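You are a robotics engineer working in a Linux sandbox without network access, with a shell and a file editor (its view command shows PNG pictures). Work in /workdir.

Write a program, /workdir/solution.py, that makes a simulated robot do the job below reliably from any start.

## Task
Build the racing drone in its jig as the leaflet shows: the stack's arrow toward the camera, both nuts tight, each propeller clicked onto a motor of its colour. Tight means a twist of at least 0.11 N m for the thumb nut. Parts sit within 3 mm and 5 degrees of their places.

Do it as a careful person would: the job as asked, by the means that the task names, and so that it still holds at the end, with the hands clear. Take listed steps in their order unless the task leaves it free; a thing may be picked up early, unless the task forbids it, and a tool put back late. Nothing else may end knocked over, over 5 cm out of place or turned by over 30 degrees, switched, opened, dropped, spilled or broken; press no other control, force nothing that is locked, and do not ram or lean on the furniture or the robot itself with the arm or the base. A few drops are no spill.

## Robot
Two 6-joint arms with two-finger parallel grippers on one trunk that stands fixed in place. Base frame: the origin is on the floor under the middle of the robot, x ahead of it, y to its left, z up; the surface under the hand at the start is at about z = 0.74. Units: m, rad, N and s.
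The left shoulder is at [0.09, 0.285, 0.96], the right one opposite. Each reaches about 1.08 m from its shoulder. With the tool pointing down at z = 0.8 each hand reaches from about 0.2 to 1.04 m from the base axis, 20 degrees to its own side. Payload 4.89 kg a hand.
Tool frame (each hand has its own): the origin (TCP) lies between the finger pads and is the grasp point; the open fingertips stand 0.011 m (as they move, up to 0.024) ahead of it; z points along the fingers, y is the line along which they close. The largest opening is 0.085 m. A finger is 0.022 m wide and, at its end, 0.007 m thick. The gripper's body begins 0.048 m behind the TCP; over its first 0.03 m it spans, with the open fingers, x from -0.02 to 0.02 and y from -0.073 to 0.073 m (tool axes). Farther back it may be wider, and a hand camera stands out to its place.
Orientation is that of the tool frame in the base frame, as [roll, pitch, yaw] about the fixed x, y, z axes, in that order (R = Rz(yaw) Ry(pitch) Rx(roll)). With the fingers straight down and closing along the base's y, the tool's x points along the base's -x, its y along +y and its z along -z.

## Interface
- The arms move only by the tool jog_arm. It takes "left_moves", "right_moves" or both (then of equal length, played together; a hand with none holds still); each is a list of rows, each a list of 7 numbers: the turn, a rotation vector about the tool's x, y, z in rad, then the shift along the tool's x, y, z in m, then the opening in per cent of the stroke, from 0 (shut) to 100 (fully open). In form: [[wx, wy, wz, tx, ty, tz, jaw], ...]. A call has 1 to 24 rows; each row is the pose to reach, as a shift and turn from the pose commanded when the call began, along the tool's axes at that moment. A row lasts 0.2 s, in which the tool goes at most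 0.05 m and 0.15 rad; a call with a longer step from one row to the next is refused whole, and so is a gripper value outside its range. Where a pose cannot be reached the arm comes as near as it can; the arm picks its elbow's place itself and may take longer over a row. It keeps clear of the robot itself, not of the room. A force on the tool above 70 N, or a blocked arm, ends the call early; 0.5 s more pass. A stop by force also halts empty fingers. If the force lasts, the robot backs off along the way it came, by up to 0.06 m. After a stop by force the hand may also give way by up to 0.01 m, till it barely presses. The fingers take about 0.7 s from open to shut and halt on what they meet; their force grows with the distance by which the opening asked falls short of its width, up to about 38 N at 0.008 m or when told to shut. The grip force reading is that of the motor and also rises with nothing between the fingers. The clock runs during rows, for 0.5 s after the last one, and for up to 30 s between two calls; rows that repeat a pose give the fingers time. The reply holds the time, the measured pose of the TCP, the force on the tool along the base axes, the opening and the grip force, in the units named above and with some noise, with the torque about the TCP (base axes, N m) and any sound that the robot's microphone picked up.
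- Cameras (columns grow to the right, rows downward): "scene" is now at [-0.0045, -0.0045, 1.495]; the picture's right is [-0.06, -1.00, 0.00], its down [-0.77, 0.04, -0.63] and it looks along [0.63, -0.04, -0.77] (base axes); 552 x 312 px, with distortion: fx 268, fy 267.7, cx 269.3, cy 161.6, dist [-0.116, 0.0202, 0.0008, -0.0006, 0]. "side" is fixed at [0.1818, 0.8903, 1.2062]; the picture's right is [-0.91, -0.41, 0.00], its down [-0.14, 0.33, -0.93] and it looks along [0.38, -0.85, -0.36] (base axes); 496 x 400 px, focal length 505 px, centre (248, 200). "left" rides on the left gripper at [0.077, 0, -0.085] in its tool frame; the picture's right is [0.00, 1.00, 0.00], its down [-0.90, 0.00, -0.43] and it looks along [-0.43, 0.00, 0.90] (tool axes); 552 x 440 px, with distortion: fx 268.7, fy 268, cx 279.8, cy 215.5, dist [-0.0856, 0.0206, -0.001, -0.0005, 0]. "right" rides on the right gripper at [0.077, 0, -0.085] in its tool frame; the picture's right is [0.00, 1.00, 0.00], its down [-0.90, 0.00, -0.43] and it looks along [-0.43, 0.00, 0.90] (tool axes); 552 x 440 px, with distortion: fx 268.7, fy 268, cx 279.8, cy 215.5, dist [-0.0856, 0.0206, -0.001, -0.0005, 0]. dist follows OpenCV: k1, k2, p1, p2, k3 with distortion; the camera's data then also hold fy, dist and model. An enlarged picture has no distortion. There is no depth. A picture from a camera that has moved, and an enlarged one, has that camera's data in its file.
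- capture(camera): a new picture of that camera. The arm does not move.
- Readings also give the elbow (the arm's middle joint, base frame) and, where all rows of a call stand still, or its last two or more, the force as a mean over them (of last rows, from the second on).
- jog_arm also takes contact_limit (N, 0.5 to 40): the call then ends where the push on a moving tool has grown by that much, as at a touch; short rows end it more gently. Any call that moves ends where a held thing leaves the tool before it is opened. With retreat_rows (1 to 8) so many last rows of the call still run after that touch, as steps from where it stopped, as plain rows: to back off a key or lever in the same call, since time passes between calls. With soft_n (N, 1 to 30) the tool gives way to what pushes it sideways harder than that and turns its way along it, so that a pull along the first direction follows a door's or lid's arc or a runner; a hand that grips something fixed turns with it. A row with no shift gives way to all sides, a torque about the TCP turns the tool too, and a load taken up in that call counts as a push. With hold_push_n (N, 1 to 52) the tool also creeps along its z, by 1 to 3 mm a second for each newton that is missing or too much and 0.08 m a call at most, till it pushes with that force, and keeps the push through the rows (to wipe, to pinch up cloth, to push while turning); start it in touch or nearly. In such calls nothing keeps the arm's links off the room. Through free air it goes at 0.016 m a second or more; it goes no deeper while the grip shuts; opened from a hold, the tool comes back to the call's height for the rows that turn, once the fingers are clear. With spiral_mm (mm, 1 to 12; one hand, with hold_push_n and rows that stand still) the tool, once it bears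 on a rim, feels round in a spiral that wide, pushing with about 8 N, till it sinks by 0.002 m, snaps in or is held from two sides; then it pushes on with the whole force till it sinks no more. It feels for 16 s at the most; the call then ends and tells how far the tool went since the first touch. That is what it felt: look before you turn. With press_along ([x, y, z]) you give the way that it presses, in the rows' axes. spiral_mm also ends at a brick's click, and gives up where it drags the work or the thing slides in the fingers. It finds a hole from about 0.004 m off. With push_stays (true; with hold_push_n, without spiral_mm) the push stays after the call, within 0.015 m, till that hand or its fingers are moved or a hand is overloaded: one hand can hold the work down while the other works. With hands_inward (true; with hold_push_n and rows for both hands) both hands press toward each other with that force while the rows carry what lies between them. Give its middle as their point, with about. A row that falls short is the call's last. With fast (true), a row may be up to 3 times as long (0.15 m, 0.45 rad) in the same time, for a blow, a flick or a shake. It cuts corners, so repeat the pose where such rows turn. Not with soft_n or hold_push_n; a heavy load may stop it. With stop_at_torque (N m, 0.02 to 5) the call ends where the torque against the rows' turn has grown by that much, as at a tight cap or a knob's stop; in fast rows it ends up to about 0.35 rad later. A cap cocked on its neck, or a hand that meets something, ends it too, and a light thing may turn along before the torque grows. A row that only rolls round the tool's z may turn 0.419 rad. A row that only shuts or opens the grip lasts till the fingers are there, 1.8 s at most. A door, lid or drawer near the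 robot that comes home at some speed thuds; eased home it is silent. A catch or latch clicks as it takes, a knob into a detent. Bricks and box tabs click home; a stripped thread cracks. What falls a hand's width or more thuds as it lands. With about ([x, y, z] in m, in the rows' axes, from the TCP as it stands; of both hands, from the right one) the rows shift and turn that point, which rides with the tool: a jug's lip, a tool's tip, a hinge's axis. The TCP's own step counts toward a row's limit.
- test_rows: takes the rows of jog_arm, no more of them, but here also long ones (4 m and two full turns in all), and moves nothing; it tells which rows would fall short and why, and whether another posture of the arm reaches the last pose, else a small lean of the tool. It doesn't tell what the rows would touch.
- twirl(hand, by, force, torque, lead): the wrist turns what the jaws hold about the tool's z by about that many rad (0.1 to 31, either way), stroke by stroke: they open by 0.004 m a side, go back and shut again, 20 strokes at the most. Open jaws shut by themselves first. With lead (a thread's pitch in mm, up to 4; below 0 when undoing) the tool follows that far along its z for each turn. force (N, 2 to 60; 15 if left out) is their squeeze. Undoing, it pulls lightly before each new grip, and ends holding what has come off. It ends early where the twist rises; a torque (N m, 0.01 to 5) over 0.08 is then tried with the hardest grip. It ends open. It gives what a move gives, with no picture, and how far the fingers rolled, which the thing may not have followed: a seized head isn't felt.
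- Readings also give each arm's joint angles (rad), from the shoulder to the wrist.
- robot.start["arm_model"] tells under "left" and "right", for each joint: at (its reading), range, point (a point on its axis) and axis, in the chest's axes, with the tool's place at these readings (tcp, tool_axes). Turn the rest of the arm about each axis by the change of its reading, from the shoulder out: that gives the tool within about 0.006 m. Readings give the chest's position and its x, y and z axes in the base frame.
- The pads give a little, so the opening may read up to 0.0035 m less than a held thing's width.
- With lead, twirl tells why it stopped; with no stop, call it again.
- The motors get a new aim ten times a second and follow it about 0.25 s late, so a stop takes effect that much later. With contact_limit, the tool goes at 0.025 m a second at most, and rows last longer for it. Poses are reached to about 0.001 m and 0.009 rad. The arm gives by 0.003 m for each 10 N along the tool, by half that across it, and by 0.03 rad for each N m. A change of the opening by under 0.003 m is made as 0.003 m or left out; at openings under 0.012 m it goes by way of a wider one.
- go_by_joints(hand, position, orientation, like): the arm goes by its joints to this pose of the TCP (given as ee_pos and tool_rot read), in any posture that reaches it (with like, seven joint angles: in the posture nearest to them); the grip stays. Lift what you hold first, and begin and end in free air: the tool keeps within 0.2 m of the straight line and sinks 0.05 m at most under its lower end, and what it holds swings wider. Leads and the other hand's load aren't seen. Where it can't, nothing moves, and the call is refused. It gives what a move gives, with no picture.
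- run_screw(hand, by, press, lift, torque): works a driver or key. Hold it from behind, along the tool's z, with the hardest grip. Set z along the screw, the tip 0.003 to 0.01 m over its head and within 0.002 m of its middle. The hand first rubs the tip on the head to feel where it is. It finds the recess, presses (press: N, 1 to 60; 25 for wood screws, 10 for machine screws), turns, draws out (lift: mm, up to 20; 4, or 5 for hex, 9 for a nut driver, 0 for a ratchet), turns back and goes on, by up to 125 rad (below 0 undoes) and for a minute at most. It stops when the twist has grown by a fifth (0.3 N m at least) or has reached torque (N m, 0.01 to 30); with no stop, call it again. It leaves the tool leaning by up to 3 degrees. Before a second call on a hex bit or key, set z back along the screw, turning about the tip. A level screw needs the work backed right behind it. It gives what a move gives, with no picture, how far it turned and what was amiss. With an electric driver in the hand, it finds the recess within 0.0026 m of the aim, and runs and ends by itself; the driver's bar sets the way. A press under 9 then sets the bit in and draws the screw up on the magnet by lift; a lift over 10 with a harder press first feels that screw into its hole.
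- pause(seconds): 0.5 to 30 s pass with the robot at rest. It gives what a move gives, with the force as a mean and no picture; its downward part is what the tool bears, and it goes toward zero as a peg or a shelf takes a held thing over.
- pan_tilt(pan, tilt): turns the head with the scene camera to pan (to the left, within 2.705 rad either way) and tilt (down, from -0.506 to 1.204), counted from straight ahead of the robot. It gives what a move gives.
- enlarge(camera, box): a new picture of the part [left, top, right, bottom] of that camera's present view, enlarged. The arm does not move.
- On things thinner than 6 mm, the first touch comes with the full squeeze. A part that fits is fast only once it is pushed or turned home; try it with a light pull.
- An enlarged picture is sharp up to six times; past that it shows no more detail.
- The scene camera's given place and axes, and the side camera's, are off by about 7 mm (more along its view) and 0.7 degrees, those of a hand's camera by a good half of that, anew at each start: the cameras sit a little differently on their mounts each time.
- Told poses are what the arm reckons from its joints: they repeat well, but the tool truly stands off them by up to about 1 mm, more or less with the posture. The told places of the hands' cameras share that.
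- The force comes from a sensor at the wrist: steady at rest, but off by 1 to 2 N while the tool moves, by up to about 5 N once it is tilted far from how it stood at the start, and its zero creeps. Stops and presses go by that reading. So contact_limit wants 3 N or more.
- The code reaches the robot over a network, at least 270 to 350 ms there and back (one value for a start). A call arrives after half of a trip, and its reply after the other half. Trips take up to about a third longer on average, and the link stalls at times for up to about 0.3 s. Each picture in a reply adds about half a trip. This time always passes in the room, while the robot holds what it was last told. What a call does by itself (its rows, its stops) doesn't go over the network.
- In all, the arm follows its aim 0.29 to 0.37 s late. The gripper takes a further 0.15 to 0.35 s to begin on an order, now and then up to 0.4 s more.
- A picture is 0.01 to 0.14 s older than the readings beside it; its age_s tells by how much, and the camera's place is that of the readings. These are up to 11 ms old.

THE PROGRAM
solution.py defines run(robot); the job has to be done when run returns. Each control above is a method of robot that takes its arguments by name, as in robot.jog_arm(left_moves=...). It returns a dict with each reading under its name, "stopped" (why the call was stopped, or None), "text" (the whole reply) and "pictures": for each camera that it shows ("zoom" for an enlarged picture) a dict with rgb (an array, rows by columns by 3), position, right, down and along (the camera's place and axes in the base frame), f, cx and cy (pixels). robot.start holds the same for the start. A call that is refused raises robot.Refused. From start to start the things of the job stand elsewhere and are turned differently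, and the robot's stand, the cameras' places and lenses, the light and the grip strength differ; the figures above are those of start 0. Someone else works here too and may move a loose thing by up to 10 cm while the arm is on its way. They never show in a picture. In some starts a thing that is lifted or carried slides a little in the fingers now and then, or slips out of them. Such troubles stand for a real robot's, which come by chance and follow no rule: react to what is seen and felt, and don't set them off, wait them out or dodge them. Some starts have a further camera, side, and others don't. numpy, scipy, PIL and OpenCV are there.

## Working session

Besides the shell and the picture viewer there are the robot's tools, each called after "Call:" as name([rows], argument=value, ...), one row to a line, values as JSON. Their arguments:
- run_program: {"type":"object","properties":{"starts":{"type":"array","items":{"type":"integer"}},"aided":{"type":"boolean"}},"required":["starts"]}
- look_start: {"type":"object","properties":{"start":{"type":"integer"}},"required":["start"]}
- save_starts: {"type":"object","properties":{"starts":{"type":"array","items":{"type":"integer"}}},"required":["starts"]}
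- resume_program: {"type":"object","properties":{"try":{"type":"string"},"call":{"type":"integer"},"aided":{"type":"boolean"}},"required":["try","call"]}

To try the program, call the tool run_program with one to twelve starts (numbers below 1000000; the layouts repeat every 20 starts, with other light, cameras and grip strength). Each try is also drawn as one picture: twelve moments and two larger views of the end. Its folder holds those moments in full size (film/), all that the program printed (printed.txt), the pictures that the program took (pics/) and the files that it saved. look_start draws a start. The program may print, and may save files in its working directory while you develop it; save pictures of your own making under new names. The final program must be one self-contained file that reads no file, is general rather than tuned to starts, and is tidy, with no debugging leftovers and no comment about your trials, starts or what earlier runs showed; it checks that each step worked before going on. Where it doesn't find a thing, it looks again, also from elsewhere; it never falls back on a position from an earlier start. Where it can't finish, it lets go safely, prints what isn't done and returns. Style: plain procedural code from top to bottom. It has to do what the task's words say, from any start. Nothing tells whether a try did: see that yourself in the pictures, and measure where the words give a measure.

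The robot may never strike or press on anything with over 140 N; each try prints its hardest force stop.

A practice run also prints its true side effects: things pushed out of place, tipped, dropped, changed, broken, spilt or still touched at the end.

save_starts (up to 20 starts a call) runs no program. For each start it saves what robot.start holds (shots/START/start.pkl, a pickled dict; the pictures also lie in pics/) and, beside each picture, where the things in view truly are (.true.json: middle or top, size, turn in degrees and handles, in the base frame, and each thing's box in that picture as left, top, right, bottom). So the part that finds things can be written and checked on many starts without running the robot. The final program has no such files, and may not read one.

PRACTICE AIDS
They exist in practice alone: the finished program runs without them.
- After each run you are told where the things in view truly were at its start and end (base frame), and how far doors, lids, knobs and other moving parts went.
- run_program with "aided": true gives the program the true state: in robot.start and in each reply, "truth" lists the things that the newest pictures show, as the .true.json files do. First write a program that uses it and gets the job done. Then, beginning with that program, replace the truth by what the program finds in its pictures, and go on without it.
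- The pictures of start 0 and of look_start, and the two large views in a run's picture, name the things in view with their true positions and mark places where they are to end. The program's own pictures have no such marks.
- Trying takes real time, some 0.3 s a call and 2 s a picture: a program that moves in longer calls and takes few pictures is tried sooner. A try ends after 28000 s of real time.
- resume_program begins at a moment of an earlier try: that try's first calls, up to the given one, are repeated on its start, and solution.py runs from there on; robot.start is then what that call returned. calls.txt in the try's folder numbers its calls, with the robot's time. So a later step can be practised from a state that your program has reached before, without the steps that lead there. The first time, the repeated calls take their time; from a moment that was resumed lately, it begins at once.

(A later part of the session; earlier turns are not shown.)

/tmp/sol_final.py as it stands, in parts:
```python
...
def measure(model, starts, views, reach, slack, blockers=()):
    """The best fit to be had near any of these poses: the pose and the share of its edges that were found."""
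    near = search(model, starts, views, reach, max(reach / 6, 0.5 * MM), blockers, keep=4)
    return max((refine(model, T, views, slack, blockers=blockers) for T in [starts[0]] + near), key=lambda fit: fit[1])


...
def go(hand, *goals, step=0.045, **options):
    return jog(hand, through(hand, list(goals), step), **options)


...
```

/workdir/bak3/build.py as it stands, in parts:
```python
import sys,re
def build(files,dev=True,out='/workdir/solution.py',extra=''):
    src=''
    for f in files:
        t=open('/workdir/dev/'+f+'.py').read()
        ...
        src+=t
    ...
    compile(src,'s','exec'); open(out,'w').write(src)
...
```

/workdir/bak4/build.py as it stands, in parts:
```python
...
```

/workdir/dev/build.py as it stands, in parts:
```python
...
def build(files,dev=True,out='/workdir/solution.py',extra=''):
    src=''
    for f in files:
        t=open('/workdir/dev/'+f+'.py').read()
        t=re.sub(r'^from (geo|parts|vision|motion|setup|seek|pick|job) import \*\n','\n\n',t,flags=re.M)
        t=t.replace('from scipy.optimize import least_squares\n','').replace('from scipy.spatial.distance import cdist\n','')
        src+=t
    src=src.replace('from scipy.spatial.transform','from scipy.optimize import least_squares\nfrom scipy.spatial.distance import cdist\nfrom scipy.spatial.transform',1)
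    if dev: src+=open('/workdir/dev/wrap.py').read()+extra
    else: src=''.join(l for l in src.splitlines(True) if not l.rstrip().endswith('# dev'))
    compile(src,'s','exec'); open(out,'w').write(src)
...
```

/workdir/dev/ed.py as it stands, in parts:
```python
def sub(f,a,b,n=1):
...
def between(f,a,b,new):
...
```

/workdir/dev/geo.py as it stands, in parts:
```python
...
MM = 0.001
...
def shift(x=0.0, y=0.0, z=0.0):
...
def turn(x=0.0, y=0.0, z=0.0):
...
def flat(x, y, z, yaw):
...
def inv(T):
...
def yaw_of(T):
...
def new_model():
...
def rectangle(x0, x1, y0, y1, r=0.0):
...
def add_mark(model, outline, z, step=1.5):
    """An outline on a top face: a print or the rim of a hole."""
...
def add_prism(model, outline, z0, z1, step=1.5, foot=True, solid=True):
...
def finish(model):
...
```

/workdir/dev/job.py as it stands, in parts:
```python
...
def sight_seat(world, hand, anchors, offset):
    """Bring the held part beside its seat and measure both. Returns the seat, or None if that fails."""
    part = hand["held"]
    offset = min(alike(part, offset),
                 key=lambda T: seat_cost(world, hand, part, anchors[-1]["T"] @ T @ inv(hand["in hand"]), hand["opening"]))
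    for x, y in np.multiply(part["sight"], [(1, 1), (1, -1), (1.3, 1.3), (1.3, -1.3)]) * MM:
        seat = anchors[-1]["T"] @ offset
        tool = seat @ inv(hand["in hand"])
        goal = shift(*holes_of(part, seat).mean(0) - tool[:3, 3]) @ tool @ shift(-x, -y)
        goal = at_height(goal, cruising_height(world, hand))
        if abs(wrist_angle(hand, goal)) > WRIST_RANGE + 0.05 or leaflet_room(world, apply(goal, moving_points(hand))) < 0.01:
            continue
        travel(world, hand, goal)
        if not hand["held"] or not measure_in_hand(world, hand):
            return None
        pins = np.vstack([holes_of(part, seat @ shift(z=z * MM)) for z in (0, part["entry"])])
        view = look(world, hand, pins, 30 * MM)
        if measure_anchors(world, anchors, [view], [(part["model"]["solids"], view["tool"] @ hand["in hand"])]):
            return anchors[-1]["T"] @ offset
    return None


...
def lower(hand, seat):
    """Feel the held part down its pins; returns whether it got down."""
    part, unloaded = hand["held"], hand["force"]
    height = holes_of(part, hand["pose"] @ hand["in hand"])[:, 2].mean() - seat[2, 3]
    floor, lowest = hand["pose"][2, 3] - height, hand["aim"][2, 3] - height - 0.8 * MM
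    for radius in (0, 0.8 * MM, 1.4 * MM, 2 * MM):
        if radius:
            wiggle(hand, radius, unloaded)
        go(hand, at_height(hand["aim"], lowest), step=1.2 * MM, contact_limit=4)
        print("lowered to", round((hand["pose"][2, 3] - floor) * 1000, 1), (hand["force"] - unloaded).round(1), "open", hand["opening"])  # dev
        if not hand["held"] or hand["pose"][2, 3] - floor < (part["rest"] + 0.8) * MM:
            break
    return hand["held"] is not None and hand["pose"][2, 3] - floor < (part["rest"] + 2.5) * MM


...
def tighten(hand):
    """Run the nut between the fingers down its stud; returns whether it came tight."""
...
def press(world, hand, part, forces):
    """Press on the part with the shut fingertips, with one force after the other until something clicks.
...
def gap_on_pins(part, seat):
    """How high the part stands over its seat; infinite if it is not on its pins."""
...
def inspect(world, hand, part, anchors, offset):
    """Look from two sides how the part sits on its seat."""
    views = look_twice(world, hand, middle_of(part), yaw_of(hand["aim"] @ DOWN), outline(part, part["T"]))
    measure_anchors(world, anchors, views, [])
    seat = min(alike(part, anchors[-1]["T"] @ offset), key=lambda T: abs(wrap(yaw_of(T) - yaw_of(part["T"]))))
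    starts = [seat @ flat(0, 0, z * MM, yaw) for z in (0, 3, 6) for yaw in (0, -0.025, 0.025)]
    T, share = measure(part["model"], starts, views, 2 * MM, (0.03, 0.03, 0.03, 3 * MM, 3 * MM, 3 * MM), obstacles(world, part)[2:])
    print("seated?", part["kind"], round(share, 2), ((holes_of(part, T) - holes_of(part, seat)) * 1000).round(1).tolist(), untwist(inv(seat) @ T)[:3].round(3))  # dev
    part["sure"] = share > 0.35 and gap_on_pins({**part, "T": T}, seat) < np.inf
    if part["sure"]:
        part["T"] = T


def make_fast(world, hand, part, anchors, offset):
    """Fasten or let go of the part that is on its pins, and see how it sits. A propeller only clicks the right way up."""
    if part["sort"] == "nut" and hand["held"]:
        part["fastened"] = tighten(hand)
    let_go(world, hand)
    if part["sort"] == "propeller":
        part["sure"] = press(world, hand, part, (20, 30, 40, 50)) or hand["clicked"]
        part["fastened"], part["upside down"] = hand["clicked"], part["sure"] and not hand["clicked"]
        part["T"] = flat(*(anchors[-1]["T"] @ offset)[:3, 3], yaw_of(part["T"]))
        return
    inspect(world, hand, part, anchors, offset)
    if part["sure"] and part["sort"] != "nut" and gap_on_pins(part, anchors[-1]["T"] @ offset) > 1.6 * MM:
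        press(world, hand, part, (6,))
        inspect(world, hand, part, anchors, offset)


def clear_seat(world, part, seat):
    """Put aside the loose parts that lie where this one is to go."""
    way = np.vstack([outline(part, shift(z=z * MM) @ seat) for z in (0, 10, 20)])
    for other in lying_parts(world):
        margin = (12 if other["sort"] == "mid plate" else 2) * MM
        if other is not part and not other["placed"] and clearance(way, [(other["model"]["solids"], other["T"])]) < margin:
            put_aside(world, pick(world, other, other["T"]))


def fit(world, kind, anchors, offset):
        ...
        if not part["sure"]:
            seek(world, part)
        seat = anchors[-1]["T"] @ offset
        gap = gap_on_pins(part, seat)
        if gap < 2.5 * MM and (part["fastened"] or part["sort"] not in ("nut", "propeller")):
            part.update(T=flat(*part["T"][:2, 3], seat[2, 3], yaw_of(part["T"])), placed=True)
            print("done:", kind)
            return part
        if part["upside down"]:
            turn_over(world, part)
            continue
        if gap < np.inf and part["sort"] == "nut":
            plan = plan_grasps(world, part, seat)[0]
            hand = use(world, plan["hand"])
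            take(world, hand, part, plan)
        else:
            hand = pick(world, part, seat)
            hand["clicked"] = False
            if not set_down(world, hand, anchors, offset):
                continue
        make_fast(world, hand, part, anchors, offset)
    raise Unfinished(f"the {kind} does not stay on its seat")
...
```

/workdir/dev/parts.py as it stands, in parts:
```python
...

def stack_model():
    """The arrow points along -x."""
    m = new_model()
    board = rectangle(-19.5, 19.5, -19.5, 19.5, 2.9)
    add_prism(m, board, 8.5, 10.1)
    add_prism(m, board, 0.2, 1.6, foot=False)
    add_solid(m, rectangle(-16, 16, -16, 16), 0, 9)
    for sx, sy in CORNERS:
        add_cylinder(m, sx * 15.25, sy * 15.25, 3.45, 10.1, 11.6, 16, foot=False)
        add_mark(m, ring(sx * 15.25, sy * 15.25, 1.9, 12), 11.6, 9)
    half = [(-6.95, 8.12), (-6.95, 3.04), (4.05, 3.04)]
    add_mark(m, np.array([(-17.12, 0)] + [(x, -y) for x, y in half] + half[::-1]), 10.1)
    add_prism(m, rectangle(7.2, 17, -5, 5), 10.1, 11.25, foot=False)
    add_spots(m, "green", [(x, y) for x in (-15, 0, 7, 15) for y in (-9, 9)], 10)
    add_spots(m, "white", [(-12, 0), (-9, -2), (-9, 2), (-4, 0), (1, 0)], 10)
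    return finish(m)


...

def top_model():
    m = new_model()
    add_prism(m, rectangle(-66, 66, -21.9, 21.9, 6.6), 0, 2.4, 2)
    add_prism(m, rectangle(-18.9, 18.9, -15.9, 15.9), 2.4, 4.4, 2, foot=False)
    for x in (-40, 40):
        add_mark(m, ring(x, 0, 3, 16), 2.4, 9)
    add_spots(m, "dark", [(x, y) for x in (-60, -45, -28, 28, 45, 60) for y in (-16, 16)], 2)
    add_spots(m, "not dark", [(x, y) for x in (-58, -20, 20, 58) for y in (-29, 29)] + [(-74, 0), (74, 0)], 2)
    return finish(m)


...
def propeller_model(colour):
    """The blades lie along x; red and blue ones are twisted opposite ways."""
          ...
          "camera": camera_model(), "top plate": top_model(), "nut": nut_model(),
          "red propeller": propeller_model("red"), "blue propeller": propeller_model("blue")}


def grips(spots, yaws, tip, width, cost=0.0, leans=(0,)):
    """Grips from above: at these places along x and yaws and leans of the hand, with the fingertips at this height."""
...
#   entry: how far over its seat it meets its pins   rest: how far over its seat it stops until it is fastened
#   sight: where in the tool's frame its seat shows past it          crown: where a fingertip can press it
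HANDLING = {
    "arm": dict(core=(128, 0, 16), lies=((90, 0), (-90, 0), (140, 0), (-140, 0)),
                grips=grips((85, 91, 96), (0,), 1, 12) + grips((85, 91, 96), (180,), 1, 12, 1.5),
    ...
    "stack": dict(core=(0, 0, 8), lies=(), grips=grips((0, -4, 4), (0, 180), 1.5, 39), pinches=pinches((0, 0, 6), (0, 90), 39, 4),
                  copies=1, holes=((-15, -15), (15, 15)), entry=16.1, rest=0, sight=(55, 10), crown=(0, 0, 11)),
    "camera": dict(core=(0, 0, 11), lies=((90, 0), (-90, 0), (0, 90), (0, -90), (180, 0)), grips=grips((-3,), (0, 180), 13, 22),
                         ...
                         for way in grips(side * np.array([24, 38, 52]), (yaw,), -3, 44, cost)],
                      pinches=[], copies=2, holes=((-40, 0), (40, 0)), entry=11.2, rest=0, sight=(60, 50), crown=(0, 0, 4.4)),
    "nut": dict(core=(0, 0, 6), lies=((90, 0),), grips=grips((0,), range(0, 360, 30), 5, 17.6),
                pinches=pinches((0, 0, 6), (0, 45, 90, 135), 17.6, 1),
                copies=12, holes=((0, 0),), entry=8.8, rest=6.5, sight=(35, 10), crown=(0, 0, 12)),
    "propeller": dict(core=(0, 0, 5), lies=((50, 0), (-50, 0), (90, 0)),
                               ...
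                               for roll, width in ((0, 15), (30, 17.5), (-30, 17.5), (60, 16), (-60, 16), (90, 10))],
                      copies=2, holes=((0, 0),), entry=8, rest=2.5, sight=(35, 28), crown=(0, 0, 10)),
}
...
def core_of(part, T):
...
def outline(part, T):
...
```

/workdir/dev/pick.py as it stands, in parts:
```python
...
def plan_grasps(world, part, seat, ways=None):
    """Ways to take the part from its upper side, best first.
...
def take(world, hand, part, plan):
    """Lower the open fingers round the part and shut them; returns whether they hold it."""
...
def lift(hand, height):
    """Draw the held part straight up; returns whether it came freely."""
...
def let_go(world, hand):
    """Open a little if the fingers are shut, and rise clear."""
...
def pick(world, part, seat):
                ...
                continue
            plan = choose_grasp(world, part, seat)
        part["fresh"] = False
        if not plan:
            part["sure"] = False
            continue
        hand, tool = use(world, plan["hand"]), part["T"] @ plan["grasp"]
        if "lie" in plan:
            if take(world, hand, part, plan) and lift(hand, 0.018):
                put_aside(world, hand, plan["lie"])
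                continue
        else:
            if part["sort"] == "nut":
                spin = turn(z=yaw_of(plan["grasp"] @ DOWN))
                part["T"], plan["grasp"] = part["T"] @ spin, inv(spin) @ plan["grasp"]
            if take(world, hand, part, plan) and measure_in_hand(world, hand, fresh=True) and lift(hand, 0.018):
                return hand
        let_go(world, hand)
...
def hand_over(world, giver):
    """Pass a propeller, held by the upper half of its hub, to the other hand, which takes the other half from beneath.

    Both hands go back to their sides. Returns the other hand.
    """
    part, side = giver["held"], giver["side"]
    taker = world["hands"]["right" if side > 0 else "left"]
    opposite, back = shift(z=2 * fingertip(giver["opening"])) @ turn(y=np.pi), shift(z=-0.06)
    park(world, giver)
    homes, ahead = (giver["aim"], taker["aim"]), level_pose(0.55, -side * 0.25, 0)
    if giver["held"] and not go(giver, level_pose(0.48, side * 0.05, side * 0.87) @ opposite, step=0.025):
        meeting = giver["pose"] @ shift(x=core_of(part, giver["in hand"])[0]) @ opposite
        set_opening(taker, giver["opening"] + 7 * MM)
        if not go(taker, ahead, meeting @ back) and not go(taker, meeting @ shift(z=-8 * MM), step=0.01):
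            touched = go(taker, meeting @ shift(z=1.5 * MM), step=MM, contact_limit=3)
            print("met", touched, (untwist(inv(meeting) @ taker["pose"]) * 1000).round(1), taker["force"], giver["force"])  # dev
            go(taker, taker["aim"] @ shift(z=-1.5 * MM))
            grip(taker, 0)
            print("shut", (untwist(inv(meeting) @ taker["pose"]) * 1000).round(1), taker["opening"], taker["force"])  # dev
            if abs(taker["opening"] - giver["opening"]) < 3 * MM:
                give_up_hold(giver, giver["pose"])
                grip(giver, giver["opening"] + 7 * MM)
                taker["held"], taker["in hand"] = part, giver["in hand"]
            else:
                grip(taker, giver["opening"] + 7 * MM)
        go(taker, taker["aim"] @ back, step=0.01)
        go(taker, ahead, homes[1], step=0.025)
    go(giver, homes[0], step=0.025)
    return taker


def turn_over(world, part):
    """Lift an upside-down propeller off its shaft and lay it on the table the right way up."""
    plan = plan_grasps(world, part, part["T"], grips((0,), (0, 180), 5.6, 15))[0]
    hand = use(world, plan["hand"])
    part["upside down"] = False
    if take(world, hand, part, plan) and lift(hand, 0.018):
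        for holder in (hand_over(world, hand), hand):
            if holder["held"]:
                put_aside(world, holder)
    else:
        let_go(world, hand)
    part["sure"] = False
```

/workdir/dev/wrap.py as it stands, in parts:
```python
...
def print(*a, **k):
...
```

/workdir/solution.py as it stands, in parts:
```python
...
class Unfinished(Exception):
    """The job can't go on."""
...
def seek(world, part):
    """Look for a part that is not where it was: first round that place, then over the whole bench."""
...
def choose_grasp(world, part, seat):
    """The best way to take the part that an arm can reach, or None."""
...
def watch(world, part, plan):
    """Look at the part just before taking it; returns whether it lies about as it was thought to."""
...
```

```bash
cd /workdir/dev; cat ed.py; cat > /tmp/e.py <<'E'
import sys; sys.path.insert(0,'/workdir/dev')
from ed import *
# ---- parts
sub('parts.py','''def stack_model():
    """The arrow points along -x."""
    m = new_model()
''','''def add_arrow(m):
    half = [(-6.95, 8.12), (-6.95, 3.04), (4.05, 3.04)]
    add_mark(m, np.array([(-17.12, 0)] + [(x, -y) for x, y in half] + half[::-1]), 10.1)
    return m


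def stack_model():
    """The arrow points along -x."""
    m = add_arrow(new_model())
''',1)
sub('parts.py','''    half = [(-6.95, 8.12), (-6.95, 3.04), (4.05, 3.04)]
    add_mark(m, np.array([(-17.12, 0)] + [(x, -y) for x, y in half] + half[::-1]), 10.1)
    add_prism(m, rectangle(7.2''','''    add_prism(m, rectangle(7.2''',1)
sub('parts.py','''def top_model():
    m = new_model()
    add_prism(m, rectangle(-66, 66, -21.9, 21.9, 6.6), 0, 2.4, 2)
    add_prism(m, rectangle(-18.9, 18.9, -15.9, 15.9), 2.4, 4.4, 2, foot=False)
''','''def add_pad(m):
    add_prism(m, rectangle(-18.9, 18.9, -15.9, 15.9), 2.4, 4.4, 2, foot=False)
    return m


def top_model():
    m = add_pad(new_model())
    add_prism(m, rectangle(-66, 66, -21.9, 21.9, 6.6), 0, 2.4, 2)
''',1)
sub('parts.py','''"blue propeller": propeller_model("blue")}
''','''"blue propeller": propeller_model("blue")}
UPPER_MARKS = {"stack": finish(add_arrow(new_model())), "top plate": finish(add_pad(new_model()))}
''',1)
sub('parts.py','''crown: where a fingertip can press it
''','''crown: where a fingertip can press it
#   passing: for turning it over: the giver's fingertip height and width, and how far beside and past them the taker grips
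''',1)
sub('parts.py','sight=(55, 10), crown=(0, 0, 11)),','sight=(55, 10), crown=(0, 0, 11),\n                  passing=(6, 39, 0, 0)),',1)
sub('parts.py','sight=(60, 50), crown=(0, 0, 4.4)),','sight=(60, 50), crown=(0, 0, 4.4),\n                      passing=(-3, 44, 32, 9)),',1)
sub('parts.py','sight=(35, 10), crown=(0, 0, 12)),','sight=(35, 10), crown=(0, 0, 12), passing=(6.6, 17.6, 0, 0)),',1)
sub('parts.py','sight=(35, 28), crown=(0, 0, 10)),','sight=(35, 28), crown=(0, 0, 10), passing=(5.6, 15, 0, 0)),',1)
# ---- pick
sub('pick.py','''"""Pass a propeller, held by the upper half of its hub, to the other hand, which takes the other half from beneath.
''','''"""Pass the held part to the other hand, which takes it from beneath.
''',1)
sub('pick.py','''        meeting = giver["pose"] @ shift(x=core_of(part, giver["in hand"])[0]) @ opposite
''','''        beside, past = np.multiply(part["passing"][2:], MM)
        meeting = giver["pose"] @ shift(core_of(part, giver["in hand"])[0] + beside, 0, -past) @ opposite
''',1)
sub('pick.py','not go(taker, meeting @ shift(z=-8 * MM), step=0.01):','not go(taker, meeting @ shift(z=-8 * MM - past), step=0.01):',1)
sub('pick.py','''                taker["held"], taker["in hand"] = part, giver["in hand"]
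''','''                height = outline(part, np.eye(4))[:, 2].max()
                taker["held"], taker["in hand"] = part, inv(meeting) @ part["T"] @ shift(z=height) @ turn(y=np.pi)
''',1)
sub('pick.py','''    """Lift an upside-down propeller off its shaft and lay it on the table the right way up."""
    plan = plan_grasps(world, part, part["T"], grips((0,), (0, 180), 5.6, 15))[0]
''','''    """Lift an upside-down part off its pins and lay it on the table the right way up."""
    plan = plan_grasps(world, part, part["T"], grips((0,), (0, 180), *part["passing"][:2]))[0]
''',1)
sub('pick.py','if take(world, hand, part, plan) and lift(hand, 0.018):\n        for holder','if take(world, hand, part, plan) and lift(hand, 0.022):\n        for holder',1)
# ---- job
sub('job.py','''    """Feel the held part down its pins; returns whether it got down."""''','''    """Feel the held part down its pins; returns whether it got down. A nut that meets no thread is upside down."""''',1)
sub('job.py','''    return hand["held"] is not None and hand["pose"][2, 3] - floor < (part["rest"] + 2.5) * MM
''','''    part["upside down"] = hand["held"] is part and part["sort"] == "nut" and hand["pose"][2, 3] - floor < part["rest"] * MM / 2
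    return hand["held"] is part and hand["pose"][2, 3] - floor < (part["rest"] + 2.5) * MM
''',1)
sub('job.py','''    if part["sure"]:
        part["T"] = T

''','''    if part["sure"]:
        part["T"] = T
    if part["sure"] and part["sort"] in UPPER_MARKS:
        part["upside down"] = measure(UPPER_MARKS[part["sort"]], [T], views, MM, (1e-3, 1e-3, 0.01, MM, MM, MM))[1] < 0.35
        print("marks", measure(UPPER_MARKS[part["sort"]], [T], views, MM, (1e-3, 1e-3, 0.01, MM, MM, MM))[1])  # dev

''',1)
between('job.py','def make_fast','def clear_seat','''def make_fast(world, hand, part, anchors, offset):
    """Fasten or let go of the part that is on its pins, and see how it sits. A propeller only clicks the right way up."""
    if part["sort"] == "nut" and hand["held"] and not part["upside down"]:
        part["fastened"] = tighten(hand)
    let_go(world, hand)
    if part["sort"] == "propeller":
        met = press(world, hand, part, (20, 30, 40, 50))
        part["fastened"], part["upside down"] = hand["clicked"], met and not hand["clicked"]
    if part["sort"] == "propeller" or part["upside down"]:
        part.update(T=flat(*(anchors[-1]["T"] @ offset)[:3, 3], yaw_of(part["T"])), sure=part["fastened"] or part["upside down"])
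        return
    inspect(world, hand, part, anchors, offset)
    stands_high = part["sure"] and gap_on_pins(part, anchors[-1]["T"] @ offset) > 1.6 * MM
    if stands_high and part["sort"] != "nut" and not part["upside down"]:
        press(world, hand, part, (6,))
        inspect(world, hand, part, anchors, offset)


''')
sub('job.py','''        if part["upside down"]:
            turn_over(world, part)
            continue
''','',1)
sub('job.py','''        seat = anchors[-1]["T"] @ offset
        gap = gap_on_pins(part, seat)
''','''        if part["upside down"]:
            turn_over(world, part)
            continue
        seat = anchors[-1]["T"] @ offset
        gap = gap_on_pins(part, seat)
''',1)
E
python3 /tmp/e.py; grep -n "def clear_seat" job.py; sed -n '/^def make_fast/,/^def build/p' job.py | head -70; sed -n '/^def finish/,/^def project/p' geo.py
```

```text
def sub(f,a,b,n=1):
    t=open(f).read(); assert t.count(a)>=1,(f,a); assert n==0 or t.count(a)==n,(f,a,t.count(a)); open(f,'w').write(t.replace(a,b))
def between(f,a,b,new):
    t=open(f).read(); i=t.index(a); j=t.index(b,i) if b else len(t); open(f,'w').write(t[:i]+new+t[j:])
195:def clear_seat(world, part, seat):
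def make_fast(world, hand, part, anchors, offset):
    """Fasten or let go of the part that is on its pins, and see how it sits. A propeller only clicks the right way up."""
    if part["sort"] == "nut" and hand["held"] and not part["upside down"]:
        part["fastened"] = tighten(hand)
    let_go(world, hand)
    if part["sort"] == "propeller":
        met = press(world, hand, part, (20, 30, 40, 50))
        part["fastened"], part["upside down"] = hand["clicked"], met and not hand["clicked"]
    if part["sort"] == "propeller" or part["upside down"]:
        part.update(T=flat(*(anchors[-1]["T"] @ offset)[:3, 3], yaw_of(part["T"])), sure=part["fastened"] or part["upside down"])
        return
    inspect(world, hand, part, anchors, offset)
    stands_high = part["sure"] and gap_on_pins(part, anchors[-1]["T"] @ offset) > 1.6 * MM
    if stands_high and part["sort"] != "nut" and not part["upside down"]:
        press(world, hand, part, (6,))
        inspect(world, hand, part, anchors, offset)


def clear_seat(world, part, seat):
    """Put aside the loose parts that lie where this one is to go."""
    way = np.vstack([outline(part, shift(z=z * MM) @ seat) for z in (0, 10, 20)])
    for other in lying_parts(world):
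        margin = (12 if other["sort"] == "mid plate" else 2) * MM
        if other is not part and not other["placed"] and clearance(way, [(other["model"]["solids"], other["T"])]) < margin:
            put_aside(world, pick(world, other, other["T"]))


def fit(world, kind, anchors, offset):
    """One step of the leaflet: a part of this kind goes to this offset from the last of the anchors."""
    seat = anchors[-1]["T"] @ offset
    loose = [part for part in world["parts"] if part["kind"] == kind and not part["placed"]]
    costs = [min([plan["cost"] for plan in plan_grasps(world, part, seat)] + [40]) if part["sure"] else 50 for part in loose]
    part = loose[np.argmin(costs)]
    clear_seat(world, part, seat)
    for _ in range(12):
        if not part["sure"]:
            seek(world, part)
        if part["upside down"]:
            turn_over(world, part)
            continue
        seat = anchors[-1]["T"] @ offset
        gap = gap_on_pins(part, seat)
        if gap < 2.5 * MM and (part["fastened"] or part["sort"] not in ("nut", "propeller")):
            part.update(T=flat(*part["T"][:2, 3], seat[2, 3], yaw_of(part["T"])), placed=True)
            print("done:", kind)
            return part
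        if gap < np.inf and part["sort"] == "nut":
            plan = plan_grasps(world, part, seat)[0]
            hand = use(world, plan["hand"])
            take(world, hand, part, plan)
        else:
            hand = pick(world, part, seat)
            hand["clicked"] = False
            if not set_down(world, hand, anchors, offset):
                continue
        make_fast(world, hand, part, anchors, offset)
    raise Unfinished(f"the {kind} does not stay on its seat")


def build(world):
def finish(model):
    return {**model, "edges": np.reshape(model["edges"], (-1, 12)), "rods": np.reshape(model["rods"], (-1, 4))}


# ---------------------------------------------------------------- pictures

def project(view, points):
```

```bash
cd /workdir/dev; cat > x_flip2.py <<'E'

_fit = fit
_flipped = set()
def fit(world, kind, anchors, offset):
    with_stack = world["jig"][0, 3] > 0.55
    if kind in (("stack",) if with_stack else ("top plate", "nut")) and kind not in _flipped:
        _flipped.add(kind)
        for part in [p for p in world["parts"] if p["kind"] == kind][:1]:
            if not part["sure"]: seek(world, part)
            watch(world, part, choose_grasp(world, part, part["T"]))
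            print("FLIP", kind)
            turn_over(world, part)
    if with_stack and kind == "camera": raise Unfinished("experiment over")
    if "propeller" in kind: raise Unfinished("experiment over")
    return _fit(world, kind, anchors, offset)
E
python3 build.py x_flip2.py; timeout 500 python3 t9.py n 0 2>&1 | tail -3 | cut -c1-200; python3 build.py x_flip2.py; grep -c FLIP ../solution.py
```

```text
<string>:858: UserWarning: Gimbal lock detected. Setting third angle to zero since it is not possible to uniquely determine all angles.
0 blu:l0 red:l0 blu:l1 red:l0 mid:r0g4 sta:l0 cam:l0 top:r0 nut:r0 nut:r1 aside[-0.16 -0.42]c22 nut:r0 nut:r1 aside[-0.16 -0.42]c22 nut:r0 nut:r1 aside[-0.16 -0.42]c22 nut:r0 nut:r1 aside[-0.16 -0.42]
1
```

Call:
run_program(starts=[40,51,46,49,57])

```text
start 40: the program ran to its end; ended at 493 s after 220 calls; force stops 0; side effects: none; picture: runs/017_start40/film.png
truly, at the start (base frame, m): red motor arm middle [0.447, 0.275, 0.756], turned 100.0 degrees; blue motor arm middle [0.572, 0.277, 0.756], turned 79.0 degrees; red motor arm middle [0.647, 0.276, 0.756], turned 74.0 degrees; blue motor arm middle [0.612, 0.168, 0.756], turned 179.0 degrees; mid plate middle [0.748, -0.232, 0.766], turned 155.0 degrees; top plate middle [0.823, -0.233, 0.754], turned 152.0 degrees; flight stack middle [0.731, 0.32, 0.746], turned -130.0 degrees; flight camera middle [0.732, 0.41, 0.751], turned -21.0 degrees; red racing propeller middle [0.491, -0.209, 0.761], turned 84.0 degrees; blue racing propeller middle [0.578, -0.225, 0.761], turned 77.0 degrees; red racing propeller middle [0.535, -0.217, 0.761], turned 82.0 degrees; blue racing propeller middle [0.621, -0.233, 0.761], turned 80.0 degrees;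 thumb nut middle [0.499, 0.174, 0.746], turned -96.0 degrees; thumb nut middle [0.581, -0.323, 0.746], turned -139.0 degrees; propeller stand middle [0.556, -0.221, 0.751], turned -100.0 degrees; bottom plate middle [0.622, 0.015, 0.776], turned -90.0 degrees
truly, at the end (base frame, m): 
Not finished: the stack was not found. Still to fit: stack, camera, top plate, nut, nut, red propeller, red propeller, blue propeller, blue propeller.
real 758 cpu 90 sim 492.7 calls 220

start 51: the program ran to its end; ended at 477 s after 202 calls; force stops 0; side effects: none; picture: runs/017_start51/film.png
truly, at the start (base frame, m): red motor arm middle [0.397, 0.256, 0.756], turned 112.0 degrees; blue motor arm middle [0.69, 0.339, 0.756], turned -16.0 degrees; red motor arm middle [0.642, 0.255, 0.756], turned 10.0 degrees; blue motor arm middle [0.577, 0.446, 0.756], turned -98.0 degrees; mid plate middle [0.683, -0.252, 0.766], turned 168.0 degrees; top plate middle [0.765, -0.273, 0.754], turned 168.0 degrees; flight stack middle [0.524, 0.288, 0.746], turned 85.0 degrees; flight camera middle [0.719, 0.168, 0.751], turned 12.0 degrees; red racing propeller middle [0.465, -0.245, 0.761], turned 71.0 degrees; blue racing propeller middle [0.546, -0.28, 0.761], turned 64.0 degrees; red racing propeller middle [0.506, -0.262, 0.761], turned 69.0 degrees; blue racing propeller middle [0.586, -0.297, 0.761], turned 67.0 degrees; thumb nut middle [0.565, 0.184, 0.746], turned -112.0 degrees; thumb nut middle [0.391, -0.201, 0.746], turned -111.0 degrees; bottom plate middle [0.571, 0.015, 0.776], turned -90.0 degrees; propeller stand middle [0.526, -0.271, 0.751], turned -113.0 degrees
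truly, at the end (base frame, m): red motor arm middle [0.523, 0.069, 0.771], turned 135.0 degrees; blue motor arm middle [0.523, -0.039, 0.771], turned -135.0 degrees; red motor arm middle [0.631, -0.039, 0.771], turned -45.0 degrees; blue motor arm middle [0.631, 0.069, 0.771], turned 45.0 degrees; mid plate middle [0.575, 0.015, 0.775], turned -90.0 degrees; top plate middle [0.765, -0.273, 0.754], turned 168.0 degrees; flight stack middle [0.578, 0.015, 0.77], turned -90.0 degrees; flight camera middle [0.719, 0.168, 0.751], turned 12.0 degrees; red racing propeller middle [0.465, -0.245, 0.761], turned 71.0 degrees; blue racing propeller middle [0.546, -0.28, 0.761], turned 64.0 degrees; red racing propeller middle [0.506, -0.262, 0.761], turned 69.0 degrees; blue racing propeller middle [0.586, -0.297, 0.761], turned 67.0 degrees; thumb nut middle [0.565, 0.184, 0.746], turned -112.0 degrees; thumb nut middle [0.391, -0.201, 0.746], turned -111.0 degrees; shirt tub middle [0.532, -0.765, 0.782], turned -180.0 degrees; propeller stand middle [0.526, -0.271, 0.751], turned -113.0 degrees
Not finished: experiment over. Still to fit: camera, top plate, nut, nut, red propeller, red propeller, blue propeller, blue propeller.
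real 777 cpu 114 sim 477.2 calls 202

start 46: the program ran to its end; ended at 1375 s after 455 calls; force stops 0; side effects: none; picture: runs/017_start46/film.png
truly, at the start (base frame, m): red motor arm middle [0.338, 0.15, 0.756], turned 74.0 degrees; blue motor arm middle [0.401, 0.378, 0.756], turned -143.0 degrees; red motor arm middle [0.712, 0.343, 0.756], turned -118.0 degrees; blue motor arm middle [0.467, 0.201, 0.756], turned -50.0 degrees; mid plate middle [0.61, -0.358, 0.766], turned 42.0 degrees; top plate middle [0.677, -0.299, 0.754], turned -152.0 degrees; flight stack middle [0.356, 0.006, 0.746], turned -131.0 degrees; flight camera middle [0.586, 0.123, 0.751], turned -59.0 degrees; red racing propeller middle [0.367, -0.305, 0.761], turned 94.0 degrees; blue racing propeller middle [0.455, -0.305, 0.761], turned 87.0 degrees; red racing propeller middle [0.411, -0.305, 0.761], turned 92.0 degrees; blue racing propeller middle [0.499, -0.305, 0.761], turned 90.0 degrees; thumb nut middle [0.514, -0.201, 0.746], turned -50.0 degrees; thumb nut middle [0.656, 0.088, 0.746], turned -21.0 degrees; plate rest middle [0.636, -0.321, 0.746], turned -62.0 degrees; propeller stand middle [0.433, -0.305, 0.751], turned -90.0 degrees
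truly, at the end (base frame, m): red motor arm middle [0.582, -0.088, 0.771], turned -44.0 degrees; blue motor arm middle [0.58, 0.019, 0.771], turned 46.0 degrees; red motor arm middle [0.472, 0.018, 0.771], turned 136.0 degrees; blue motor arm middle [0.473, -0.09, 0.771], turned -134.0 degrees; mid plate middle [0.524, -0.035, 0.775], turned -90.0 degrees; top plate middle [0.527, -0.035, 0.792], turned -90.0 degrees; flight stack middle [0.527, -0.035, 0.77], turned -90.0 degrees; flight camera middle [0.463, -0.036, 0.775], turned -90.0 degrees; red racing propeller middle [0.367, -0.305, 0.761], turned 94.0 degrees; blue racing propeller middle [0.455, -0.305, 0.761], turned 87.0 degrees; red racing propeller middle [0.411, -0.305, 0.761], turned 92.0 degrees; blue racing propeller middle [0.499, -0.305, 0.761], turned 90.0 degrees; thumb nut middle [0.567, -0.035, 0.798], turned -127.0 degrees; thumb nut middle [0.487, -0.035, 0.798], turned -124.0 degrees; shirt tub middle [0.482, -0.815, 0.782], turned -180.0 degrees; propeller stand middle [0.433, -0.305, 0.751], turned -90.0 degrees
Not finished: experiment over. Still to fit: red propeller, red propeller, blue propeller, blue propeller.
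real 2577 cpu 157 sim 1374.5 calls 455

start 49: the program ran to its end; ended at 1353 s after 442 calls; force stops 0; side effects: none; picture: runs/017_start49/film.png
truly, at the start (base frame, m): red motor arm middle [0.601, 0.33, 0.756], turned -175.0 degrees; blue motor arm middle [0.489, 0.106, 0.756], turned 171.0 degrees; red motor arm middle [0.63, 0.216, 0.756], turned -38.0 degrees; blue motor arm middle [0.456, 0.249, 0.756], turned -6.0 degrees; mid plate middle [0.551, -0.378, 0.766], turned 179.0 degrees; top plate middle [0.636, -0.382, 0.754], turned 179.0 degrees; flight stack middle [0.625, 0.069, 0.746], turned -13.0 degrees; flight camera middle [0.333, 0.142, 0.751], turned -130.0 degrees; red racing propeller middle [0.301, -0.277, 0.761], turned 97.0 degrees; blue racing propeller middle [0.388, -0.272, 0.761], turned 90.0 degrees; red racing propeller middle [0.345, -0.275, 0.761], turned 95.0 degrees; blue racing propeller middle [0.432, -0.27, 0.761], turned 93.0 degrees; thumb nut middle [0.335, 0.213, 0.746], turned -20.0 degrees; thumb nut middle [0.384, 0.141, 0.746], turned -151.0 degrees; racing drone leaflet middle [0.769, -0.086, 0.873], turned -90.0 degrees; bottom plate middle [0.472, -0.085, 0.776], turned -90.0 degrees
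truly, at the end (base frame, m): red motor arm middle [0.422, -0.032, 0.771], turned 137.0 degrees; blue motor arm middle [0.531, -0.031, 0.771], turned 46.0 degrees; red motor arm middle [0.532, -0.139, 0.771], turned -45.0 degrees; blue motor arm middle [0.424, -0.139, 0.771], turned -134.0 degrees; mid plate middle [0.474, -0.085, 0.775], turned -90.0 degrees; top plate middle [0.477, -0.085, 0.792], turned -90.0 degrees; flight stack middle [0.477, -0.086, 0.77], turned -90.0 degrees; flight camera middle [0.413, -0.086, 0.775], turned -90.0 degrees; red racing propeller middle [0.301, -0.277, 0.761], turned 97.0 degrees; blue racing propeller middle [0.388, -0.272, 0.761], turned 90.0 degrees; red racing propeller middle [0.345, -0.275, 0.761], turned 95.0 degrees; blue racing propeller middle [0.432, -0.27, 0.761], turned 93.0 degrees; thumb nut middle [0.437, -0.085, 0.798], turned -111.0 degrees; thumb nut middle [0.517, -0.085, 0.798], turned 160.0 degrees; shirt tub middle [0.432, -0.865, 0.782], turned -180.0 degrees; plate rest middle [0.589, -0.382, 0.746], turned -91.0 degrees
Not finished: experiment over. Still to fit: red propeller, red propeller, blue propeller, blue propeller.
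real 2482 cpu 185 sim 1353.3 calls 442

start 57: the program ran to its end; ended at 1165 s after 466 calls; force stops 0; side effects: racer nut on the floor; picture: runs/017_start57/film.png
truly, at the start (base frame, m): red motor arm middle [0.318, 0.028, 0.756], turned 105.0 degrees; blue motor arm middle [0.357, 0.28, 0.756], turned 111.0 degrees; red motor arm middle [0.673, 0.358, 0.756], turned -162.0 degrees; blue motor arm middle [0.491, 0.447, 0.756], turned 180.0 degrees; mid plate middle [0.556, -0.247, 0.766], turned -174.0 degrees; top plate middle [0.641, -0.24, 0.754], turned -174.0 degrees; flight stack middle [0.454, 0.2, 0.746], turned -91.0 degrees; flight camera middle [0.481, 0.268, 0.751], turned 93.0 degrees; red racing propeller middle [0.293, -0.189, 0.761], turned 99.0 degrees; blue racing propeller middle [0.38, -0.181, 0.761], turned 92.0 degrees; red racing propeller middle [0.336, -0.185, 0.761], turned 97.0 degrees; blue racing propeller middle [0.424, -0.177, 0.761], turned 95.0 degrees; thumb nut middle [0.358, 0.177, 0.746], turned -13.0 degrees; thumb nut middle [0.526, -0.136, 0.746], turned 8.0 degrees; bottom plate middle [0.472, 0.015, 0.776], turned -90.0 degrees; racing drone leaflet middle [0.764, 0.055, 0.873], turned -89.0 degrees
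truly, at the end (base frame, m): red motor arm middle [0.423, 0.068, 0.772], turned 136.0 degrees; blue motor arm middle [0.423, -0.039, 0.772], turned -135.0 degrees; red motor arm middle [0.531, -0.039, 0.772], turned -45.0 degrees; blue motor arm middle [0.531, 0.069, 0.772], turned 45.0 degrees; mid plate middle [0.474, 0.015, 0.776], turned -90.0 degrees; top plate middle [0.477, 0.015, 0.793], turned -90.0 degrees; flight stack middle [0.477, 0.015, 0.77], turned -90.0 degrees; flight camera middle [0.412, 0.014, 0.775], turned -90.0 degrees; red racing propeller middle [0.293, -0.189, 0.761], turned 99.0 degrees; blue racing propeller middle [0.38, -0.181, 0.761], turned 92.0 degrees; red racing propeller middle [0.336, -0.185, 0.761], turned 97.0 degrees; blue racing propeller middle [0.424, -0.177, 0.761], turned 95.0 degrees; thumb nut middle [0.437, 0.015, 0.798], turned -120.0 degrees; thumb nut middle [0.786, -0.212, 0.008], turned 36.0 degrees; shirt tub middle [0.432, -0.765, 0.782], turned -180.0 degrees
Not finished: the nut was not found. Still to fit: nut, red propeller, red propeller, blue propeller, blue propeller.
real 2004 cpu 196 sim 1164.4 calls 466
```

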